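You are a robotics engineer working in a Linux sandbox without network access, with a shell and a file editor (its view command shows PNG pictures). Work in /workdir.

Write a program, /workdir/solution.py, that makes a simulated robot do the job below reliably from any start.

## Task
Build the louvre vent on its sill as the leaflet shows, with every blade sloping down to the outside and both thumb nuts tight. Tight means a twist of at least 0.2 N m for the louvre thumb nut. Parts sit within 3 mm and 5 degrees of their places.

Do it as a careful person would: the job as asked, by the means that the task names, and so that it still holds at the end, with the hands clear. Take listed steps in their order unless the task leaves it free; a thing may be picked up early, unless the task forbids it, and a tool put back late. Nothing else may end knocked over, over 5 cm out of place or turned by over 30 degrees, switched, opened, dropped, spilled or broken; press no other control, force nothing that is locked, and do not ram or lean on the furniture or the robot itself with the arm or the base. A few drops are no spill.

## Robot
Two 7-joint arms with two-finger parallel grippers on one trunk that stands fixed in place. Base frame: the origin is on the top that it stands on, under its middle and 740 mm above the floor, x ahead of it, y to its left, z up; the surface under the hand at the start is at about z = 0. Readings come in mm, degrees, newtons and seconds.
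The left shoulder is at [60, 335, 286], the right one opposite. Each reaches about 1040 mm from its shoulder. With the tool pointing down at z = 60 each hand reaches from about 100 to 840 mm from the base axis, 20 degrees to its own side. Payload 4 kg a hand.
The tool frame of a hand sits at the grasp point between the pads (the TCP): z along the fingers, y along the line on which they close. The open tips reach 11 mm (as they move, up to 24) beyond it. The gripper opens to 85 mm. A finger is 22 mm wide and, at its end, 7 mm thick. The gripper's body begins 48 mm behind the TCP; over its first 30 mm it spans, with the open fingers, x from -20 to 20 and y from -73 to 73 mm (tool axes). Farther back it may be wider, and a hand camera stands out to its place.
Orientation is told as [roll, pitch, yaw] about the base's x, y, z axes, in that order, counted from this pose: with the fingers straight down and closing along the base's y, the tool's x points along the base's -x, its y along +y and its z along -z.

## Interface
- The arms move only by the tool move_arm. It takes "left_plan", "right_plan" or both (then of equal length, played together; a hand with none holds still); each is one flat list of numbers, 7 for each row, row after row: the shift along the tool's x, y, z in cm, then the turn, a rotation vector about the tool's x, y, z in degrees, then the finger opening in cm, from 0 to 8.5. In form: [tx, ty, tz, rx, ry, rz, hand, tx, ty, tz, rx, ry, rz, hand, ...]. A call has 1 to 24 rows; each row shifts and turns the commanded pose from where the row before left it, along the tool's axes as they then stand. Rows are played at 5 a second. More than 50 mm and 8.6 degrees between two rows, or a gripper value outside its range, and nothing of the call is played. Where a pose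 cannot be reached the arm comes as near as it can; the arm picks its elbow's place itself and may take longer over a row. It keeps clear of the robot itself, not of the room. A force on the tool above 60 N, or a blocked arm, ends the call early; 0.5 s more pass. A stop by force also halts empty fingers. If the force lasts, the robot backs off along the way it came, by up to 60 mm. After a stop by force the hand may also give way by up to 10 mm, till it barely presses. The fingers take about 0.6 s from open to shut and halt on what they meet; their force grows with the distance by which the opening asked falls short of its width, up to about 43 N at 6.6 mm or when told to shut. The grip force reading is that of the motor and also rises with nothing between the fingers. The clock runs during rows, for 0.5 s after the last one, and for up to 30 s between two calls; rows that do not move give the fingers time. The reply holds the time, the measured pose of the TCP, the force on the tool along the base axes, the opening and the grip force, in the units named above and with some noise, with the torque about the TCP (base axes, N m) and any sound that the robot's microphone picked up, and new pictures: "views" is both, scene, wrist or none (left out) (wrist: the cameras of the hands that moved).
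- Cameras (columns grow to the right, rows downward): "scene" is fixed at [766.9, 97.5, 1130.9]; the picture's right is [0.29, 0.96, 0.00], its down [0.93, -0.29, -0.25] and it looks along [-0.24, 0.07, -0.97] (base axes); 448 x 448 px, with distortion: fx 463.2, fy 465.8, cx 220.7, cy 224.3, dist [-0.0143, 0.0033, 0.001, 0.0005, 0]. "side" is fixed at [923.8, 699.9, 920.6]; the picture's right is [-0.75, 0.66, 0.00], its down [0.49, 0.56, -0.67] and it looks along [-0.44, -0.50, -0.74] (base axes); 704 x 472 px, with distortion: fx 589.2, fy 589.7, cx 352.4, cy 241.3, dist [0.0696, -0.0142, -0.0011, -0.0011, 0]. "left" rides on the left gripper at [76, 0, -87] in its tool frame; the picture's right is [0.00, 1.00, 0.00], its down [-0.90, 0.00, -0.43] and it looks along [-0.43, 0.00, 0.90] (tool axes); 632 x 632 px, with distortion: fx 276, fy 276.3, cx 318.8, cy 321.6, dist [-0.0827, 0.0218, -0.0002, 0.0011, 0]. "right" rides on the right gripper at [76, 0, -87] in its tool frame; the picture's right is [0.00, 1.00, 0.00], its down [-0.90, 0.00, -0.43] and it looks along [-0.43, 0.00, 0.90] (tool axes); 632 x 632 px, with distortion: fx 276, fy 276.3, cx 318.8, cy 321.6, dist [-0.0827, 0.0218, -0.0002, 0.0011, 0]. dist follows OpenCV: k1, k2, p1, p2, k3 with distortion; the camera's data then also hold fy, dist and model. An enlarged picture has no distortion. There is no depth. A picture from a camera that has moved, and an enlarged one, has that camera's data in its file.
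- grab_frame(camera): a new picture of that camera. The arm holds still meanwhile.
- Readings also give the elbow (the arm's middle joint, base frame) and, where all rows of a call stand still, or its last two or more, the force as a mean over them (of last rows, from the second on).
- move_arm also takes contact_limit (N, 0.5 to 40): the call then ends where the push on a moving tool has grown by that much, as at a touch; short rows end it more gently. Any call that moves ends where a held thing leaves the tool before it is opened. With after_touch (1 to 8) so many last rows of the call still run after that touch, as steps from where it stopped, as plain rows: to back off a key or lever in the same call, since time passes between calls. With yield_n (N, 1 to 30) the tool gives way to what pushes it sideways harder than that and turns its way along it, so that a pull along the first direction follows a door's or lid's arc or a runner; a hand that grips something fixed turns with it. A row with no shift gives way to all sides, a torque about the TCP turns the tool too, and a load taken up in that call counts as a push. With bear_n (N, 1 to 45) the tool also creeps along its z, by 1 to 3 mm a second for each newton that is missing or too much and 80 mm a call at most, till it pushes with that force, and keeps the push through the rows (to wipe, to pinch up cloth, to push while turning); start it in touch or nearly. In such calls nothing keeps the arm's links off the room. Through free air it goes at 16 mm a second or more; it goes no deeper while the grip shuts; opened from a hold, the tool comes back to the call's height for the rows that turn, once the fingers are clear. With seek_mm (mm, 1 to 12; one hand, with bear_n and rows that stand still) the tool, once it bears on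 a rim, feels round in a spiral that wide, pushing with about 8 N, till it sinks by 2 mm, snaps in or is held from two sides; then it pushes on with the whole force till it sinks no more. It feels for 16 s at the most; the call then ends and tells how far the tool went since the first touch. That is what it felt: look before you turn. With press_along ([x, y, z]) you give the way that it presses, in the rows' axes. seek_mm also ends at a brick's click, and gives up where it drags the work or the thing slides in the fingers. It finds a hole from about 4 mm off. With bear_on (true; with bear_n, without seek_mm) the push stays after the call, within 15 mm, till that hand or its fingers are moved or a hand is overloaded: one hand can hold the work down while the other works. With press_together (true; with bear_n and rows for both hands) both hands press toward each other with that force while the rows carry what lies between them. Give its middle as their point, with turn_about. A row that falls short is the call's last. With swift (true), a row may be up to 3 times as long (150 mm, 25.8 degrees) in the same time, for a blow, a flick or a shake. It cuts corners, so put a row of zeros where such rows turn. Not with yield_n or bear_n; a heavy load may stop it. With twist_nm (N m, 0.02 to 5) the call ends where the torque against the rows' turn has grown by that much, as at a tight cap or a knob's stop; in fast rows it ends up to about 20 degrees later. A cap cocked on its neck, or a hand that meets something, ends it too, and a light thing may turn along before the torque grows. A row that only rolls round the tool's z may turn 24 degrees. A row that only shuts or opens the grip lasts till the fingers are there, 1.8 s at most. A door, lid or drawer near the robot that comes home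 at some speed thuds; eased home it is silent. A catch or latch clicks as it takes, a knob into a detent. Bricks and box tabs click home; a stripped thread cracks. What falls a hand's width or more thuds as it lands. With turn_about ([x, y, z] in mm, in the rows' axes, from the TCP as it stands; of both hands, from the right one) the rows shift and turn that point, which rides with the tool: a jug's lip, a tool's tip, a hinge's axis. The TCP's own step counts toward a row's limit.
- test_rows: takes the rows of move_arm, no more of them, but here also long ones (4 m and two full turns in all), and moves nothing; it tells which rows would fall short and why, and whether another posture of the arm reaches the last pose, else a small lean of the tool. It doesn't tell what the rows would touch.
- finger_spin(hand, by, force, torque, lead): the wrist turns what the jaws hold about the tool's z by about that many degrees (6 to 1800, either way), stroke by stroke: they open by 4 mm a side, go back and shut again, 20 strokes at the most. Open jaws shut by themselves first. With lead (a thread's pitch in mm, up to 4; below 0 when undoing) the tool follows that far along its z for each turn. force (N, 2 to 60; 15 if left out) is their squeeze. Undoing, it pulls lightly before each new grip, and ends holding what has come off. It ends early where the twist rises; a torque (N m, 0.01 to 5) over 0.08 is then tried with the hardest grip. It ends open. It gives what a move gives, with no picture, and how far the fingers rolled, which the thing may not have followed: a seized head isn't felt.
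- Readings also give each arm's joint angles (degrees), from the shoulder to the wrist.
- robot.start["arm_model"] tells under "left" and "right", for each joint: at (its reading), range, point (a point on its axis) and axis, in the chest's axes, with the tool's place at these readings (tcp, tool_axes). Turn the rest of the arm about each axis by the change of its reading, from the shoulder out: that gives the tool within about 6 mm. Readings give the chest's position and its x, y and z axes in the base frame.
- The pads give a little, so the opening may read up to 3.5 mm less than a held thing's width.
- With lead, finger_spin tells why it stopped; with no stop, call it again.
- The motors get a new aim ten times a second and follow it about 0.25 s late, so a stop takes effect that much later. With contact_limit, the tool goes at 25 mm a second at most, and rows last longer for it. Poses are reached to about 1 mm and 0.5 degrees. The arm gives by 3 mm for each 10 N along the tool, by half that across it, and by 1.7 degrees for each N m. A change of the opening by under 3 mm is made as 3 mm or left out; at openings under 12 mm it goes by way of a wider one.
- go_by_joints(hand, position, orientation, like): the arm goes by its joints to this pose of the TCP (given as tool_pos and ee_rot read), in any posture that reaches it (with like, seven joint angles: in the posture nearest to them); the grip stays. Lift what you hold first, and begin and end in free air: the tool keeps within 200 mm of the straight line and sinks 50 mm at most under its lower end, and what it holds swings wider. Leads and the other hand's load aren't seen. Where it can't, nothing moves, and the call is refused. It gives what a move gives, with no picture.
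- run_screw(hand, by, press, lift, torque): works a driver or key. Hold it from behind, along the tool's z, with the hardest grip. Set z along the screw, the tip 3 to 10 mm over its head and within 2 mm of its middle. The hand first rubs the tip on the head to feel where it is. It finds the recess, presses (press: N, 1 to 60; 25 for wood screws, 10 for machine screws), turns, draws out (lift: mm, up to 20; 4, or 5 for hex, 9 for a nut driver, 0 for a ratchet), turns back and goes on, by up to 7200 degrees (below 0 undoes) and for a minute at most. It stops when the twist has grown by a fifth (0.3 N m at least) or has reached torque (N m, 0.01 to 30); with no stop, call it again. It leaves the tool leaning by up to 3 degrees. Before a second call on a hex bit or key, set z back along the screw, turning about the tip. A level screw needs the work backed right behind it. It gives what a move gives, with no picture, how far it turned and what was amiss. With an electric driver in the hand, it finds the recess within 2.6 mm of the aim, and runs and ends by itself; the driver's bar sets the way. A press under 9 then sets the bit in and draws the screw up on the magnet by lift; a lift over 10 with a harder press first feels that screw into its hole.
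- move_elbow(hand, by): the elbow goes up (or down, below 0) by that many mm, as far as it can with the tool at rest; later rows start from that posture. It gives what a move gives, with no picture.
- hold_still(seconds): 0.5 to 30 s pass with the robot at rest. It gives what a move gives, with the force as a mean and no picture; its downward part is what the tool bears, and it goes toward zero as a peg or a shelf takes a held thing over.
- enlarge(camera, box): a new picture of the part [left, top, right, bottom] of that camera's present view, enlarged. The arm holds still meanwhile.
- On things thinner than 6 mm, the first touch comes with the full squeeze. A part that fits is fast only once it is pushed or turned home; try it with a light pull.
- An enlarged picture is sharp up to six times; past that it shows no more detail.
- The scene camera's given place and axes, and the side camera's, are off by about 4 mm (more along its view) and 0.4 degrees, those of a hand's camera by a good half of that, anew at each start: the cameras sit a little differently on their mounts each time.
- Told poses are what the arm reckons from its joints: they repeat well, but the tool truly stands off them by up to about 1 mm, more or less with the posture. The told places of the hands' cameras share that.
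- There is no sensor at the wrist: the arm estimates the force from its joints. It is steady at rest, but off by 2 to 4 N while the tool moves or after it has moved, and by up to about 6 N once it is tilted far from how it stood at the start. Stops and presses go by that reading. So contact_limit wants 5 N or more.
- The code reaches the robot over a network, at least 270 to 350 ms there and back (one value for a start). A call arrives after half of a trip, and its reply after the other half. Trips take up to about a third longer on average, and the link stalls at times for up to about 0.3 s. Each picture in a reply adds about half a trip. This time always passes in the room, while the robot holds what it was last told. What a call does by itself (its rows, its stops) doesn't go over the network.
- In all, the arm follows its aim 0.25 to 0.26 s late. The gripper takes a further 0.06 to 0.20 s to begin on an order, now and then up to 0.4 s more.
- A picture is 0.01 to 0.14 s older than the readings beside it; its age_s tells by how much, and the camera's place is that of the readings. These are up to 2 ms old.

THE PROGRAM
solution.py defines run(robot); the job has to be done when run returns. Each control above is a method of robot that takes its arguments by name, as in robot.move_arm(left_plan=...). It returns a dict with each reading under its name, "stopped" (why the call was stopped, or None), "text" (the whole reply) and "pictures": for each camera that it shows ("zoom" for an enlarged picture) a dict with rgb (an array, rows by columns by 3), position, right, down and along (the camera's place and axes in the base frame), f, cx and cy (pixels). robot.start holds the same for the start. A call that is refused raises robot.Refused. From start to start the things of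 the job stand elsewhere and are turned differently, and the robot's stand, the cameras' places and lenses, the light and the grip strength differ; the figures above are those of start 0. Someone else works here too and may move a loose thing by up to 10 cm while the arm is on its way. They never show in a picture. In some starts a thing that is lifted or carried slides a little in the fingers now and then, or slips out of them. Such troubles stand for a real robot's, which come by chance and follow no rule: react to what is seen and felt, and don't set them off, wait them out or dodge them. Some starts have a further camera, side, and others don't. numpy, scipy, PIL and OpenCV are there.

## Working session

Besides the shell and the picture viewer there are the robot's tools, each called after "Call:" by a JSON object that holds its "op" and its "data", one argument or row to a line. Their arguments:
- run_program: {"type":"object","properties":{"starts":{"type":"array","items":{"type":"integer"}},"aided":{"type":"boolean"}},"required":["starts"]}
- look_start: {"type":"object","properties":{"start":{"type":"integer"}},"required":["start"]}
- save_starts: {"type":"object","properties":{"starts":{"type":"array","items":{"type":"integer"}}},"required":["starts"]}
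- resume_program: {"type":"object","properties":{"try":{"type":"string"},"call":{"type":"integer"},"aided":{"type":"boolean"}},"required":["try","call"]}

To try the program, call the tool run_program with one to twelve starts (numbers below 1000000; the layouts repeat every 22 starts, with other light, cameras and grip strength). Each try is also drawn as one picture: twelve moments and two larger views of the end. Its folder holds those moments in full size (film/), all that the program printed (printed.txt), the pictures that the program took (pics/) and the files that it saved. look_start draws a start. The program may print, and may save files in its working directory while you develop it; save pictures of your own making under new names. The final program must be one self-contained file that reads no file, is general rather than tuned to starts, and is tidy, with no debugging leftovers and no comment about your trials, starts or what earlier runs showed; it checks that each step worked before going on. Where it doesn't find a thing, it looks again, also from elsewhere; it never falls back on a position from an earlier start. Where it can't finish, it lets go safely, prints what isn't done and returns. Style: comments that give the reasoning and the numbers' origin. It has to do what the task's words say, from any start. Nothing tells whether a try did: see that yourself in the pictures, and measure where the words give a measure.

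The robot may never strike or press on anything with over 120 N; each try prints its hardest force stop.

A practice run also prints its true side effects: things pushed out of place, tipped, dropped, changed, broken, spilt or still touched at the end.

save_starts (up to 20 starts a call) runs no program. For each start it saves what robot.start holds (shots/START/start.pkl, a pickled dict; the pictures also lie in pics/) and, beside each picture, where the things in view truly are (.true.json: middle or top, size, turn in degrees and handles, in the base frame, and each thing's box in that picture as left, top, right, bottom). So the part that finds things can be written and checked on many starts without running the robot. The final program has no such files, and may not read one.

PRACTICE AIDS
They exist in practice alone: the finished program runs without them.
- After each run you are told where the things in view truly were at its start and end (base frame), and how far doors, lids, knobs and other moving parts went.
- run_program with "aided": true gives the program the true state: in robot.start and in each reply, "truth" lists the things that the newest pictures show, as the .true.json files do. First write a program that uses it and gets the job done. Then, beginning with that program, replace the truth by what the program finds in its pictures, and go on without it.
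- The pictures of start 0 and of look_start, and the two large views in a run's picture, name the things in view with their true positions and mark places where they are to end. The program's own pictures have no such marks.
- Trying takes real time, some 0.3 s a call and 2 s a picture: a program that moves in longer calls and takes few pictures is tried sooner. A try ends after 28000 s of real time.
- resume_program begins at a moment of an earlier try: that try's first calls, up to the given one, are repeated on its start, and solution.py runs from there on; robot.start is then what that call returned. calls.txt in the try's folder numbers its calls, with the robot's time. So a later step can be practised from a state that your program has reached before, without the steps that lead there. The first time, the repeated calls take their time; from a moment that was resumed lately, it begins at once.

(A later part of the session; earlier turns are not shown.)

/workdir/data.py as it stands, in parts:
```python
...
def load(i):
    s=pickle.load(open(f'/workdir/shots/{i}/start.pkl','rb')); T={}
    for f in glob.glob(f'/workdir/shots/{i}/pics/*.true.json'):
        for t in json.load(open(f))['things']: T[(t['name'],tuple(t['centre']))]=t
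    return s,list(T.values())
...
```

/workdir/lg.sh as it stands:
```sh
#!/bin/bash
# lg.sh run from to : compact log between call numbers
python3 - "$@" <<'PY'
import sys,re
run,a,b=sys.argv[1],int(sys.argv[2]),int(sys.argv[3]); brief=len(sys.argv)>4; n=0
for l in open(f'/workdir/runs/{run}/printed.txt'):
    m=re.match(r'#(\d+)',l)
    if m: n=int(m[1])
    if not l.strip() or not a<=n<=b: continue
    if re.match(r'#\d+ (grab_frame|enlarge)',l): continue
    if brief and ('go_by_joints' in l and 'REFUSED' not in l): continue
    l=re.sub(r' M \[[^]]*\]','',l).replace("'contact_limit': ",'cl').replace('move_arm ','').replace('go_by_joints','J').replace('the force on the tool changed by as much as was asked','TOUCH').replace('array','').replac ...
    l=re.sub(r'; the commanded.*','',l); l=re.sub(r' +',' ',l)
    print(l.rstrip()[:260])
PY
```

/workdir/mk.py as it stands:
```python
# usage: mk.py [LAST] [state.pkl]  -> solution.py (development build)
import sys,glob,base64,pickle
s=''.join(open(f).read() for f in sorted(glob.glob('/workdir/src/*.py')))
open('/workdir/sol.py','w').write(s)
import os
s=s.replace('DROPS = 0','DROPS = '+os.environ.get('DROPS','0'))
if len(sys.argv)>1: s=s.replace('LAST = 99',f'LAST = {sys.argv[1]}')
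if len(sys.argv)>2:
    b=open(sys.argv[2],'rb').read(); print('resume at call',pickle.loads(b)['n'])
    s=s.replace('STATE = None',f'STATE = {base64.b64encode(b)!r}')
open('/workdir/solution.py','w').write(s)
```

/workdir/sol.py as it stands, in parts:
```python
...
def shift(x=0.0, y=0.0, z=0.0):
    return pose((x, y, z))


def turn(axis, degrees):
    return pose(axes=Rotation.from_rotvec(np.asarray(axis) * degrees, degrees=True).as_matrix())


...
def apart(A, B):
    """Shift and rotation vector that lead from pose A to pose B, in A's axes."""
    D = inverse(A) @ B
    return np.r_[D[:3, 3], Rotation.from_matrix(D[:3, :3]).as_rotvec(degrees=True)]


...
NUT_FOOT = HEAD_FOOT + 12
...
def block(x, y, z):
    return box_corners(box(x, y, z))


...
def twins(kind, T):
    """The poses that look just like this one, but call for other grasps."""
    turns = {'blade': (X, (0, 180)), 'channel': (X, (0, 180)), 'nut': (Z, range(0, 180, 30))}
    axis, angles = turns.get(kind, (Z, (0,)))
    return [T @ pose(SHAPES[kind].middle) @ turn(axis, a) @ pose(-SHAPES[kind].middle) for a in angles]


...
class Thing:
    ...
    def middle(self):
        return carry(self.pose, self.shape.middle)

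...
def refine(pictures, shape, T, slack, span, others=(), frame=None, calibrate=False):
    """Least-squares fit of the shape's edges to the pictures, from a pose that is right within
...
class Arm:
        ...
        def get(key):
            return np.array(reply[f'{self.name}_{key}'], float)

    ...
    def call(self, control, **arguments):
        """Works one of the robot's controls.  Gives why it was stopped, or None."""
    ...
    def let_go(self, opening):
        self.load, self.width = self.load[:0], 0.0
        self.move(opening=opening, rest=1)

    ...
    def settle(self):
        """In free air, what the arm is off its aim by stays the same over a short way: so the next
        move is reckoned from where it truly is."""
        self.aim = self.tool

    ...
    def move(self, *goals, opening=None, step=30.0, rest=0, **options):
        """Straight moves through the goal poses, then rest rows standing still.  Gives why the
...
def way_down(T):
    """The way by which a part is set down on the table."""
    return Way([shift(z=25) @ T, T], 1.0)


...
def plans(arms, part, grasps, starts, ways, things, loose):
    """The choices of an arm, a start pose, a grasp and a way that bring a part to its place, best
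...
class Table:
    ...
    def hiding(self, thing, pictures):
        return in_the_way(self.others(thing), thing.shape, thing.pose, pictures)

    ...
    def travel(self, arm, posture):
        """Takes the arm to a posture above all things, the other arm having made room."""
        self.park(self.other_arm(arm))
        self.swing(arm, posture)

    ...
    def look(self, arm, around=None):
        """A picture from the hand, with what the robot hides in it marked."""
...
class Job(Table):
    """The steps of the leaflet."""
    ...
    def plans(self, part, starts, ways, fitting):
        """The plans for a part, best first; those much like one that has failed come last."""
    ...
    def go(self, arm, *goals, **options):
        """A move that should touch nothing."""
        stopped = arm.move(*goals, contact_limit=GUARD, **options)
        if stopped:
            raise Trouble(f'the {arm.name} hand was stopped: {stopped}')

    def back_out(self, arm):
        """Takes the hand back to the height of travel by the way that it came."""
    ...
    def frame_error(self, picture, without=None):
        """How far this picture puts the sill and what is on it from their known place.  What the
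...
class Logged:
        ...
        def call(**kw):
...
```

```bash
cd /workdir && for r in runs/027_* runs/026_*; do echo $r $(grep -E 'gap (39\.|40\.)[0-9] [1-9][0-9]' $r/printed.txt | head -3 | grep -oE 'gap [0-9.]+ [0-9.]+' | tr '\n' ' '); done; ./lg.sh 027_start672 470 498 b | cut -c1-200; ls runs/027_start672/state_5*
```

```text
runs/027_start661 gap 40.0 43.5 gap 40.0 43.1 gap 40.0 42.9
runs/027_start662 gap 40.0 33.4 gap 40.0 33.4 gap 40.0 33.4
runs/027_start664 gap 40.0 26.6 gap 40.0 26.1 gap 40.0 26.8
runs/027_start665 gap 40.1 27.4 gap 40.1 27.5 gap 40.1 27.8
runs/027_start667 gap 39.9 31.0 gap 39.9 31.2 gap 39.9 31.1
runs/027_start668 gap 40.0 31.9 gap 40.0 31.6 gap 40.0 31.7
runs/027_start669 gap 40.0 27.8 gap 40.0 27.0 gap 40.0 27.2
runs/027_start670 gap 40.0 33.1 gap 40.0 33.4 gap 40.0 33.2
runs/027_start672 gap 40.0 18.4 gap 40.0 18.1 gap 40.0 18.2
runs/027_start673 gap 40.0 37.2 gap 40.0 37.1 gap 40.0 38.1
runs/026_start440 gap 39.9 24.5 gap 39.9 24.8 gap 39.9 24.3
runs/026_start443 gap 40.1 40.8 gap 40.1 41.1 gap 40.1 41.2
runs/026_start446 gap 39.9 21.4 gap 39.9 21.4 gap 39.9 21.2
runs/026_start451 gap 40.1 33.9 gap 40.1 33.4 gap 40.1 33.5
runs/026_start454 gap 40.0 25.7 gap 40.0 25.5 gap 40.0 25.5
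runs/026_start457 gap 40.0 18.1 gap 40.0 18.1 gap 40.0 17.7
runs/026_start460 gap 40.0 33.5 gap 40.0 33.7 gap 40.0 33.0
#470 1491s left {cl14} [349.4,282.5,246.2] [0.0,0.4,150.3] F [-0.5,-1.7,-1.7] gap 42.9 0.1
#471 1493s left {cl14} [349.5,282.3,256.5] [0.0,0.4,150.3] F [-1.0,-0.3,-2.2] gap 42.9 0.1
 frame 0.76 [-0.78 -0.08 0.21 0. -0.02 0.19]
 seated nut 0.63 0.88 [ 0.27 0.72 -1.05 0.33 -0.44 0. ]
=== fitted 16 at call 472
 PLAN ('nut',-1,0) nut True right 1.0 lean 0.0 0.0 [ 543.6 -175.16 8. ]
 locate nut 0.51 0.97 [ 0.35 0.48 0. -0. -0. -0. ]
#477 1514s right {cl14} [543.7,-175.1,83.9] [0.1,-0.1,-179.9] F [-0.7,0.9,0.5] gap 42.5 0.0
 locate nut 0.65 0.94 [-0.41 0.19 0. 0. 0. 0. ]
#479 1518s right {cl14} [544.5,-174.9,27.8] [-0.1,0.1,179.8] F [-0.6,-0.2,0.7] gap 42.5 0.0
#480 1519s right {} [544.6,-174.8,28.2] [-0.2,0.1,179.8] F [-0.5,-0.1,1.0] gap 26.6 17.9
#481 1529s right {cl14} [543.7,-175.4,260.7] [-0.2,0.1,179.8] F [0.0,1.3,-1.9] gap 26.6 17.4
 frame 0.98 [ 1.09 -0.27 0.44 -0.13 -0.05 0.34]
 held nut [1.0,1.0,1.0,1.0,1.0] [-0.41 0.03 -0.48 0. -0.12 -0. ]
#485 1536s right {cl14} [350.8,58.9,229.9] [0.2,-0.1,-89.3] F [-0.1,-0.9,-0.3] gap 26.6 17.9
#486 1539s right {cl8} [349.5,59.8,219.0] [0.1,-0.2,-89.8] F [0.4,-0.6,-0.3] gap 26.3 18.4
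#487 1543s right {'bear_n': 5} [350.4,58.8,218.6] [0.1,0.4,150.1] F [-1.4,-4.7,5.2] gap 26.3 18.4
 at seat [-0.19 -0.44 -1.99 -0.2 -0.19 -0.26]
#488 1544s right {} [350.4,58.8,218.6] [0.1,0.4,150.0] F [0.1,-0.4,0.9] gap 42.9 0.2
#489 1546s right {cl14} [350.2,60.1,246.5] [0.0,0.4,150.0] F [0.1,0.3,-0.4] gap 42.9 0.1
#490 1548s right {cl14} [349.4,59.4,255.9] [0.1,0.4,150.0] F [-0.2,-0.6,-2.8] gap 42.9 0.1
 frame 0.88 [ 0.51 0.01 -0.49 0.04 -0.03 0.29]
 seated nut 0.73 0.91 [ 0.45 0.64 -0.17 0.76 0.25 0. ]
=== fitted 17 at call 491
 frame 1.0 [-0.91 0.5 0.53 0.03 0.08 0.17]
 nut 0.98 [ 0.35 0.37 0.33 0. -0. -0. ]
#497 1566s left {cl14} [349.4,281.7,219.1] [0.1,0.2,90.0] F [-1.3,-1.1,-2.9] gap 42.5 0.1
#498 1629s finger_spin left {'by': 1800,'force': 40,'torque': 0.35,'lead': 1} [349.1,282.0,218.0] [-0.1,0.8,9.9] F [-0.4,-0.8,-0.6] gap 40.3 0.0 fingers rolled: 800.0 | strokes: 5
runs/027_start672/state_512.pkl
runs/027_start672/state_531.pkl
runs/027_start672/state_542.pkl
runs/027_start672/state_561.pkl
runs/027_start672/state_581.pkl
```

```bash
cd /workdir && cat > src/zz_exp.py <<'EOF'


def tighten(self, nut):
    plan = next(self.plans(nut, [nut.pose], [way_down(T) for T in twins('nut', nut.pose)], True), None)
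    arm, grasp = plan.arm, plan.grasp
    self.travel(arm, plan.pick)
    arm.back = [arm.tool]
    error = self.frame_error(self.look(arm), nut)
    picture = self.look(arm, nut.middle() + block(*[(-18, 18)] * 3))
    T, share = refine([picture], nut.shape, error @ plan.start, (1, 1, 3, 0, 0, 0), 4, self.hiding(nut, [picture]))
    for step, limit, deg, dz in ((12, 0.45, 15, 0), (12, 0.45, 15, 0), (6, 0.45, 8, 0), (32, 0.45, 20, 0), (12, 0.25, 15, 0), (12, 0.15, 15, 0), (12, 0.45, 15, -2), (12, 0.45, 15, 3), (12, 0.45, 0.01, 0)):
        arm.settle()
        at = shift(z=dz) @ T @ grasp.tool
        self.go(arm, at @ turn(Z, -deg), opening=grasp.opening)
        arm.move(opening=0, rest=2)
        m0 = arm.moment
        stopped = arm.move(at @ turn(Z, deg), step=step, twist_nm=limit)
        m1 = arm.moment
        arm.move(rest=4); m2 = arm.moment
        arm.move(rest=8); m3 = arm.moment
        arm.move(opening=grasp.opening, rest=2); m4 = arm.moment
        arm.move(rest=4); m5 = arm.moment
        print('EXP', step, limit, deg, dz, str(stopped)[:20], [round(float(m[2]), 2) for m in (m0, m1, m2, m3, m4, m5)], round(apart(at, arm.tool)[5], 1))
    raise KeyboardInterrupt
Job.tighten = tighten
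EOF
python3 mk.py 99 runs/027_start672/state_512.pkl && rm src/zz_exp.py
```

```text
resume at call 512
```

Call:
{"op": "resume_program", "data": {
  "try": "027_start672",
  "call": 512
}}

```text
start 672: the program ran to its end; ended at 2072 s after 66 calls; force stops 0; side effects: none; picture: runs/028_start672/film.png
truly, at the start (base frame, mm): blade holder middle [532.0, -23.0, 20.0], turned 126.0 degrees; blade holder middle [576.0, 374.0, 20.0], turned 103.0 degrees; louvre blade middle [566.0, 195.0, 31.0], turned 93.0 degrees; blade holder middle [566.0, -90.0, 20.0], turned 96.0 degrees; blade holder middle [527.0, 452.0, 20.0], turned 94.0 degrees; louvre blade middle [531.0, 193.0, 31.0], turned 93.0 degrees; blade holder middle [343.0, -14.0, 20.0], turned 112.0 degrees; blade holder middle [467.0, 347.0, 20.0], turned 94.0 degrees; louvre blade middle [496.0, 192.0, 31.0], turned 93.0 degrees; blade holder middle [438.0, -18.0, 20.0], turned 124.0 degrees; blade holder middle [418.0, 472.0, 20.0], turned 81.0 degrees; louvre blade middle [461.0, 190.0, 31.0], turned 93.0 degrees; louvre head middle [363.0, 578.0, 6.0], turned 174.0 degrees; jamb channel middle [367.0, -95.0, 80.0], turned 76.0 degrees; jamb channel middle [314.0, 431.0, 80.0], turned -95.0 degrees; louvre thumb nut middle [544.0, -176.0, 8.0], turned 82.0 degrees
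truly, at the end (base frame, mm): blade holder middle [350.0, 64.0, 80.0], turned 90.0 degrees; blade holder middle [350.0, 277.0, 40.0], turned 90.0 degrees; louvre blade middle [350.0, 170.0, 161.0], turned 90.0 degrees; blade holder middle [350.0, 64.0, 40.0], turned 90.0 degrees; blade holder middle [350.0, 277.0, 80.0], turned 90.0 degrees; louvre blade middle [350.0, 171.0, 121.0], turned -90.0 degrees; blade holder middle [350.0, 64.0, 160.0], turned 90.0 degrees; blade holder middle [350.0, 277.0, 120.0], turned 90.0 degrees; louvre blade middle [350.0, 171.0, 81.0], turned 90.0 degrees; blade holder middle [350.0, 64.0, 120.0], turned 90.0 degrees; blade holder middle [350.0, 277.0, 160.0], turned 90.0 degrees; louvre blade middle [350.0, 170.0, 41.0], turned -90.0 degrees; louvre head middle [350.0, 170.0, 179.0], turned -90.0 degrees; jamb channel middle [350.0, 279.0, 100.0], turned -90.0 degrees; jamb channel middle [350.0, 62.0, 100.0], turned 90.0 degrees; louvre thumb nut middle [350.0, 58.0, 198.0], turned 51.0 degrees
                                                                                                                                                                                                                                                                                                                                                                                                                                                                                                                                                                                                                                                                                                                                                                                                                                                                                                                                                                                                                                                                                                                                                                                                                                                                                                                                                                                                  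                                                                                                                                                                                                                                                                                                                                                                                                                                                                                                                                                                                                                                                                                                                                                                                                                                                                                                                                                                                                                                                                                 
[522] EXP
[529] EXP
[536] EXP
[543] EXP
[550] EXP
[557] EXP
[564] EXP
[571] EXP
[578] EXP wall 294 cpu 3 MB 104
```

```bash
cd /workdir; ls src; grep -E '^EXP' runs/028_start672/printed.txt; sed -n 1,30p runs/028_start672/printed.txt | cut -c1-260
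```

```text
a_base.py
b_shapes.py
c_vision.py
d_arm.py
e_plan.py
f_job.py
g_build.py
z_dev.py
EXP 12 0.45 15 0 stopped in row 9 (le [-0.14, -0.06, 0.0, 0.04, -0.03, -0.02] 4.9
EXP 12 0.45 15 0 None [-0.08, -0.05, -0.04, -0.12, -0.21, -0.21] 15.3
EXP 6 0.45 8 0 None [-0.19, 0.19, 0.08, -0.01, -0.11, -0.09] 7.8
EXP 32 0.45 20 0 None [-0.23, -0.06, -0.13, -0.18, -0.19, -0.19] 20.3
EXP 12 0.25 15 0 stopped in row 9 (le [-0.09, -0.27, -0.23, -0.17, -0.26, -0.27] 4.6
EXP 12 0.15 15 0 stopped in row 2 (le [-0.24, -0.35, -0.23, -0.24, -0.17, -0.16] -14.5
EXP 12 0.45 15 -2 None [-0.15, -0.17, -0.19, -0.23, -0.31, -0.32] 15.1
EXP 12 0.45 15 3 stopped in row 5 (le [-0.4, -0.24, -0.05, 0.01, -0.07, -0.04] -3.5
EXP 12 0.45 0.01 0 None [-0.18, -0.15, -0.19, -0.29, -0.14, -0.15] 0.1
=== fitted 17 at call 512
#513 1954s go_by_joints left {'dq': 5} [349.5, 283.2, 261.3] [-0.1, 0.0, 150.0] F [-0.5, -0.8, -1.9] M [0.18, -0.04, -0.16] gap 40.7 0.0 
#514 grab_frame left
    frame 0.8 [ 0.34 -0.44  0.66 -0.07  0.02 -0.13]
#515 enlarge left
#516 1958s move_arm left {'contact_limit': 14} [349.7, 282.3, 214.3] [0.2, -0.1, 164.8] F [-1.7, -2.0, -0.7] M [0.28, -0.12, -0.13] gap 40.7 0.1 
#517 1959s move_arm left {} [349.6, 282.7, 214.2] [0.1, 0.0, 164.8] F [-1.9, -0.3, -0.4] M [0.25, -0.15, -0.14] gap 26.6 22.7 
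#518 1962s move_arm left {'twist_nm': 0.45} [350.3, 282.5, 214.1] [0.0, 0.2, 144.7] F [-1.4, 0.6, -1.5] M [-0.28, -0.15, -0.06] gap 26.3 22.4 stopped in row 9 (left hand): the torque grew by the amount asked; the commanded pose is now the measured one
#519 1964s move_arm left {} [350.3, 282.5, 214.1] [0.0, 0.2, 144.9] F [-1.2, 0.4, -1.5] M [-0.27, -0.13, 0.0] gap 26.3 22.7 
#520 1966s move_arm left {} [350.3, 282.5, 214.1] [0.1, 0.2, 145.0] F [-1.1, 0.7, -1.6] M [-0.32, -0.12, 0.04] gap 26.3 22.7 
#521 1968s move_arm left {} [350.2, 282.5, 214.0] [0.1, 0.2, 145.0] F [-1.3, 0.5, -1.6] M [-0.3, -0.11, -0.03] gap 42.9 0.1 
#522 1969s move_arm left {} [350.3, 282.5, 214.0] [0.1, 0.2, 145.0] F [-1.2, 0.3, -1.7] M [-0.25, -0.16, -0.02] gap 42.9 0.2 
EXP 12 0.45 15 0 stopped in row 9 (le [-0.14, -0.06, 0.0, 0.04, -0.03, -0.02] 4.9
#523 1971s move_arm left {'contact_limit': 14} [350.5, 282.0, 213.9] [0.2, 0.2, 164.6] F [0.6, 0.6, -2.8] M [-0.18, 0.08, -0.14] gap 42.9 0.1 
#524 1972s move_arm left {} [350.5, 282.2, 214.0] [0.2, 0.2, 164.7] F [0.7, 0.8, -2.7] M [-0.09, 0.32, -0.08] gap 26.6 22.7 
#525 1976s move_arm left {'twist_nm': 0.45} [350.6, 282.1, 213.9] [0.0, 0.1, 135.1] F [-1.5, -1.4, -2.4] M [0.26, -0.34, -0.05] gap 26.6 22.8 
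#526 1978s move_arm left {} [350.6, 282.1, 213.9] [0.0, 0.1, 135.0] F [-1.9, -1.4, -2.2] M [0.18, -0.3, -0.04] gap 26.6 22.6 
#527 1980s move_arm left {} [350.6, 282.1, 213.9] [-0.1, 0.1, 135.0] F [-1.8, -1.4, -2.5] M [0.23, -0.35, -0.12] gap 26.6 22.6 
#528 1982s move_arm left {} [350.3, 282.3, 215.0] [-0.1, 0.1, 134.6] F [-0.9, -1.2, -1.8] M [0.26, -0.16, -0.21] gap 42.2 0.0 
#529 1984s move_arm left {} [350.3, 282.3, 214.9] [-0.1, 0.1, 134.6] F [-0.9, -1.1, -1.8] M [0.25, -0.16, -0.21] gap 42.2 0.0 
EXP 12 0.45 15 0 None [-0.08, -0.05, -0.04, -0.12, -0.21, -0.21] 15.3
#530 1985s move_arm left {'contact_limit': 14} [350.8, 281.2, 214.0] [-0.1, 0.1, 158.0] F [-0.9, 0.6, -2.5] M [-0.15, 0.05, -0.17] gap 42.2 0.1 
#531 1987s move_arm left {} [350.8, 281.5, 214.0] [-0.1, 0.0, 157.9] F [-0.3, 2.2, -1.9] M [-0.06, 0.01, -0.19] gap 26.6 22.7 
#532 1990s move_arm left {'twist_nm': 0.45} [350.5, 281.6, 213.9] [-0.1, 0.1, 142.4] F [-0.2, 0.2, -1.7] M [-0.16, -0.03, 0.19] gap 26.6 22.8 
#533 1991s move_arm left {} [350.5, 281.6, 213.9] [-0.1, 0.1, 142.2] F [-0.3, 0.4, -1.6] M [-0.18, -0.04, 0.08] gap 26.6 22.7 
#534 1994s move_arm left {} [350.6, 281.6, 213.9] [-0.2, 0.1, 142.1] F [-0.2, 0.4, -1.7] M [-0.17, -0.05, -0.01] gap 26.6 22.3 
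#535 1995s move_arm left {} [350.5, 281.6, 213.9] [-0.2, 0.1, 142.1] F [-0.2, 0.5, -1.6] M [-0.18, -0.03, -0.11] gap 42.9 0.1 
#536 1997s move_arm left {} [350.5, 281.6, 213.9] [-0.2, 0.1, 142.1] F [-0.1, 0.5, -1.7] M [-0.16, -0.03, -0.09] gap 42.9 0.0 
EXP 6 0.45 8 0 None [-0.19, 0.19, 0.08, -0.01, -0.11, -0.09] 7.8
#537 1999s move_arm left {'contact_limit': 14} [350.8, 281.3, 214.4] [-0.1, 0.0, 169.8] F [-2.2, -1.1, -1.5] M [0.33, -0.38, -0.22] gap 42.9 0.0 
```

```bash
cd /workdir && python3 - <<'EOF'
import json,glob
f=sorted(glob.glob('shots/*/pics/*left*.true.json')+glob.glob('shots/*/pics/*scene*.true.json'))[1]
d=json.load(open(f)); print(f, type(d)); 
L=d if isinstance(d,list) else d.get('things',d)
for t in L:
    if 'nut' in str(t): print(t)
EOF
cat > src/zz_exp.py <<'EOF'


def approach(self, nut):
    plan = next(self.plans(nut, [nut.pose], [way_down(T) for T in twins('nut', nut.pose)], True), None)
    arm, grasp = plan.arm, plan.grasp
    self.travel(arm, plan.pick)
    arm.back = [arm.tool]
    error = self.frame_error(self.look(arm), nut)
    picture = self.look(arm, nut.middle() + block(*[(-18, 18)] * 3))
    T, share = refine([picture], nut.shape, error @ plan.start, (1, 1, 3, 0, 0, 0), 4, self.hiding(nut, [picture]))
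    return arm, grasp, T

def truth(self, arm, *what):
    r = self.robot.grab_frame(camera='scene')
    print('   EXP', *what, [{k: v for k, v in t.items() if k in ('middle', 'turn', 'turn_deg', 'yaw', 'turned')} or t for t in r['truth'] if 'nut' in str(t)])

def tighten(self, nut):
    arm, grasp, T = approach(self, nut)
    at = shift(z=5) @ T @ grasp.tool
    arm.settle(); self.go(arm, at, opening=grasp.opening)
    arm.move(opening=0, rest=3)
    for k in range(7):
        arm.move(shift(z=-2) @ arm.aim, rest=2)
        print('   EXP push', k, round(arm.tool[2, 3], 1), round(arm.aim[2, 3], 1), arm.force)
        if arm.tool[2, 3] < at[2, 3] - 7: break
    arm.move(shift(z=0) @ arm.tool); arm.let_go(grasp.opening); self.back_out(arm)
    nut = [t for t in self.fitted[-2:] if t is not nut][0]
    arm, grasp, T = approach(self, nut)
    def spin(**kw):
        nonlocal T
        arm.settle()
        self.go(arm, T @ grasp.tool @ turn(Z, apart(T @ grasp.tool, arm.tool)[5]), opening=grasp.opening)
        s = arm.call('finger_spin', hand=arm.name, **kw)
        T = shift(z=-min(abs(arm.reply['fingers rolled']) / 360, T[2, 3] - NUT_FOOT)) @ T
        truth(self, arm, kw, arm.reply['fingers rolled'], str(s)[:70])
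    truth(self, arm, 'before')
    spin(by=900, force=15, lead=1, torque=0.08); spin(by=900, force=15, lead=1, torque=0.08)
    for k in range(3): spin(by=150, force=3, lead=1, torque=0.08)
    for f in (6, 10, 15, 20): spin(by=90, force=f, torque=0.08)
    for t in (0.15, 0.2, 0.25, 0.3, 0.35, 0.5, 0.5): spin(by=90, force=10, torque=t)
    for k in range(2):
        at = T @ grasp.tool
        arm.settle(); self.go(arm, at @ turn(Z, -30), opening=grasp.opening)
        arm.move(opening=0, rest=2); arm.move(at @ turn(Z, 30), step=20); arm.move(opening=grasp.opening, rest=2)
        truth(self, arm, 'own')
    raise KeyboardInterrupt
Job.tighten = tighten
EOF
python3 mk.py 99 runs/027_start672/state_512.pkl && mv src/zz_exp.py exp2.py
```

```text
shots/0/pics/000_scene.true.json <class 'dict'>
{'name': 'louvre thumb nut', 'centre': [477.0, -140.0, 8.0], 'size': [27.0, 27.0, 16.0], 'yaw': 72.0, 'tilt': 0, 'foot_top_z': [0.0, 16.0], 'box': [88, 250, 100, 262]}
resume at call 512
```

Call:
{"op": "resume_program", "data": {
  "try": "027_start672",
  "call": 512,
  "aided": true
}}

```text
start 672: the program ran to its end; ended at 2382 s after 77 calls; force stops 0; side effects: none; picture: runs/029_start672/film.png
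truly, at the start (base frame, mm): blade holder middle [532.0, -23.0, 20.0], turned 126.0 degrees; blade holder middle [576.0, 374.0, 20.0], turned 103.0 degrees; louvre blade middle [566.0, 195.0, 31.0], turned 93.0 degrees; blade holder middle [566.0, -90.0, 20.0], turned 96.0 degrees; blade holder middle [527.0, 452.0, 20.0], turned 94.0 degrees; louvre blade middle [531.0, 193.0, 31.0], turned 93.0 degrees; blade holder middle [343.0, -14.0, 20.0], turned 112.0 degrees; blade holder middle [467.0, 347.0, 20.0], turned 94.0 degrees; louvre blade middle [496.0, 192.0, 31.0], turned 93.0 degrees; blade holder middle [438.0, -18.0, 20.0], turned 124.0 degrees; blade holder middle [418.0, 472.0, 20.0], turned 81.0 degrees; louvre blade middle [461.0, 190.0, 31.0], turned 93.0 degrees; louvre head middle [363.0, 578.0, 6.0], turned 174.0 degrees; jamb channel middle [367.0, -95.0, 80.0], turned 76.0 degrees; jamb channel middle [314.0, 431.0, 80.0], turned -95.0 degrees; louvre thumb nut middle [544.0, -176.0, 8.0], turned 82.0 degrees
truly, at the end (base frame, mm): blade holder middle [349.0, 64.0, 80.0], turned 90.0 degrees; blade holder middle [350.0, 277.0, 40.0], turned 90.0 degrees; louvre blade middle [349.0, 171.0, 161.0], turned 90.0 degrees; blade holder middle [349.0, 64.0, 40.0], turned 90.0 degrees; blade holder middle [350.0, 277.0, 80.0], turned 90.0 degrees; louvre blade middle [349.0, 171.0, 121.0], turned -90.0 degrees; blade holder middle [349.0, 64.0, 160.0], turned 90.0 degrees; blade holder middle [350.0, 277.0, 120.0], turned 90.0 degrees; louvre blade middle [349.0, 171.0, 81.0], turned 90.0 degrees; blade holder middle [349.0, 64.0, 120.0], turned 90.0 degrees; blade holder middle [350.0, 277.0, 160.0], turned 90.0 degrees; louvre blade middle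 [350.0, 170.0, 41.0], turned -90.0 degrees; louvre head middle [350.0, 170.0, 179.0], turned -90.0 degrees; jamb channel middle [350.0, 279.0, 100.0], turned -90.0 degrees; jamb channel middle [350.0, 62.0, 100.0], turned 90.0 degrees; louvre thumb nut middle [350.0, 58.0, 193.0], turned 150.0 degrees
                                                                                                                                                                                                                                                                                                                                                                                                                                                                                                                                                                                                                                                                                                                                                                                                                                                                                                                                                                                                                                                                                                                                                                                                                                                                                                                                                                                                                                                                                                                                                                                                                                                                                                                                                                                                                                                                                                                                                                                                                                                                                                                                                                                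                                                                                                                                                                                                                                                                                                                                                                                            
 wall 843 cpu 3 MB 104
```

```bash
cd /workdir; grep EXP runs/029_start672/printed.txt; cat exp2.py; wc -l src/*.py
```

```text
   EXP push 0 218.6 217.1 [-2.2 -0.5  3.8]
   EXP push 1 218.6 215.1 [-3.4 -0.1  8.6]
   EXP push 2 218.0 213.1 [-3.8 -0.8 11.9]
   EXP push 3 216.5 211.1 [-2.8 -0.7 11.7]
   EXP push 4 214.6 209.1 [-1.9  1.4 13.1]
   EXP push 5 213.1 207.1 [-1.2  1.4 14.8]
   EXP push 6 210.1 205.1 [ 0.4  2.1 11.6]
   EXP before [{'yaw': 51.0}]
   EXP {'by': 900, 'force': 15, 'lead': 1, 'torque': 0.08} 900.0 None [{'yaw': -133.0}]
   EXP {'by': 900, 'force': 15, 'lead': 1, 'torque': 0.08} 720.0 None [{'yaw': -135.0}]
   EXP {'by': 150, 'force': 3, 'lead': 1, 'torque': 0.08} 150.0 None [{'yaw': 75.0}]
   EXP {'by': 150, 'force': 3, 'lead': 1, 'torque': 0.08} 150.0 None [{'yaw': -76.0}]
   EXP {'by': 150, 'force': 3, 'lead': 1, 'torque': 0.08} 87.0 the twist at the wrist rose to the torque asked for [{'yaw': 176.0}]
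   EXP {'by': 90, 'force': 6, 'torque': 0.08} 1.0 the twist at the wrist rose to the torque asked for [{'yaw': 170.0}]
   EXP {'by': 90, 'force': 10, 'torque': 0.08} 0.0 the twist at the wrist rose to the torque asked for [{'yaw': 169.0}]
   EXP {'by': 90, 'force': 15, 'torque': 0.08} 0.0 the twist at the wrist rose to the torque asked for [{'yaw': 169.0}]
   EXP {'by': 90, 'force': 20, 'torque': 0.08} 1.0 the twist at the wrist rose to the torque asked for [{'yaw': 168.0}]
   EXP {'by': 90, 'force': 10, 'torque': 0.15} 1.0 the twist at the wrist rose to the torque asked for [{'yaw': 164.0}]
   EXP {'by': 90, 'force': 10, 'torque': 0.2} 2.0 the twist at the wrist rose to the torque asked for [{'yaw': 158.0}]
   EXP {'by': 90, 'force': 10, 'torque': 0.25} 1.0 the twist at the wrist rose to the torque asked for [{'yaw': 154.0}]
   EXP {'by': 90, 'force': 10, 'torque': 0.3} 77.0 the twist at the wrist rose to the torque asked for [{'yaw': 153.0}]
   EXP {'by': 90, 'force': 10, 'torque': 0.35} 90.0 None [{'yaw': 152.0}]
   EXP {'by': 90, 'force': 10, 'torque': 0.5} 90.0 None [{'yaw': 152.0}]
   EXP {'by': 90, 'force': 10, 'torque': 0.5} 90.0 None [{'yaw': 151.0}]
   EXP own [{'yaw': 151.0}]
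   EXP own [{'yaw': 150.0}]


def approach(self, nut):
    plan = next(self.plans(nut, [nut.pose], [way_down(T) for T in twins('nut', nut.pose)], True), None)
    arm, grasp = plan.arm, plan.grasp
    self.travel(arm, plan.pick)
    arm.back = [arm.tool]
    error = self.frame_error(self.look(arm), nut)
    picture = self.look(arm, nut.middle() + block(*[(-18, 18)] * 3))
    T, share = refine([picture], nut.shape, error @ plan.start, (1, 1, 3, 0, 0, 0), 4, self.hiding(nut, [picture]))
    return arm, grasp, T

def truth(self, arm, *what):
    r = self.robot.grab_frame(camera='scene')
    print('   EXP', *what, [{k: v for k, v in t.items() if k in ('middle', 'turn', 'turn_deg', 'yaw', 'turned')} or t for t in r['truth'] if 'nut' in str(t)])

def tighten(self, nut):
    arm, grasp, T = approach(self, nut)
    at = shift(z=5) @ T @ grasp.tool
    arm.settle(); self.go(arm, at, opening=grasp.opening)
    arm.move(opening=0, rest=3)
    for k in range(7):
        arm.move(shift(z=-2) @ arm.aim, rest=2)
        print('   EXP push', k, round(arm.tool[2, 3], 1), round(arm.aim[2, 3], 1), arm.force)
        if arm.tool[2, 3] < at[2, 3] - 7: break
    arm.move(shift(z=0) @ arm.tool); arm.let_go(grasp.opening); self.back_out(arm)
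    nut = [t for t in self.fitted[-2:] if t is not nut][0]
    arm, grasp, T = approach(self, nut)
    def spin(**kw):
        nonlocal T
        arm.settle()
        self.go(arm, T @ grasp.tool @ turn(Z, apart(T @ grasp.tool, arm.tool)[5]), opening=grasp.opening)
        s = arm.call('finger_spin', hand=arm.name, **kw)
        T = shift(z=-min(abs(arm.reply['fingers rolled']) / 360, T[2, 3] - NUT_FOOT)) @ T
        truth(self, arm, kw, arm.reply['fingers rolled'], str(s)[:70])
    truth(self, arm, 'before')
    spin(by=900, force=15, lead=1, torque=0.08); spin(by=900, force=15, lead=1, torque=0.08)
    for k in range(3): spin(by=150, force=3, lead=1, torque=0.08)
    for f in (6, 10, 15, 20): spin(by=90, force=f, torque=0.08)
    for t in (0.15, 0.2, 0.25, 0.3, 0.35, 0.5, 0.5): spin(by=90, force=10, torque=t)
    for k in range(2):
        at = T @ grasp.tool
        arm.settle(); self.go(arm, at @ turn(Z, -30), opening=grasp.opening)
        arm.move(opening=0, rest=2); arm.move(at @ turn(Z, 30), step=20); arm.move(opening=grasp.opening, rest=2)
        truth(self, arm, 'own')
    raise KeyboardInterrupt
Job.tighten = tighten
   161 src/a_base.py
   219 src/b_shapes.py
   576 src/c_vision.py
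   359 src/d_arm.py
   217 src/e_plan.py
   272 src/f_job.py
   530 src/g_build.py
   141 src/z_dev.py
  2475 total
```

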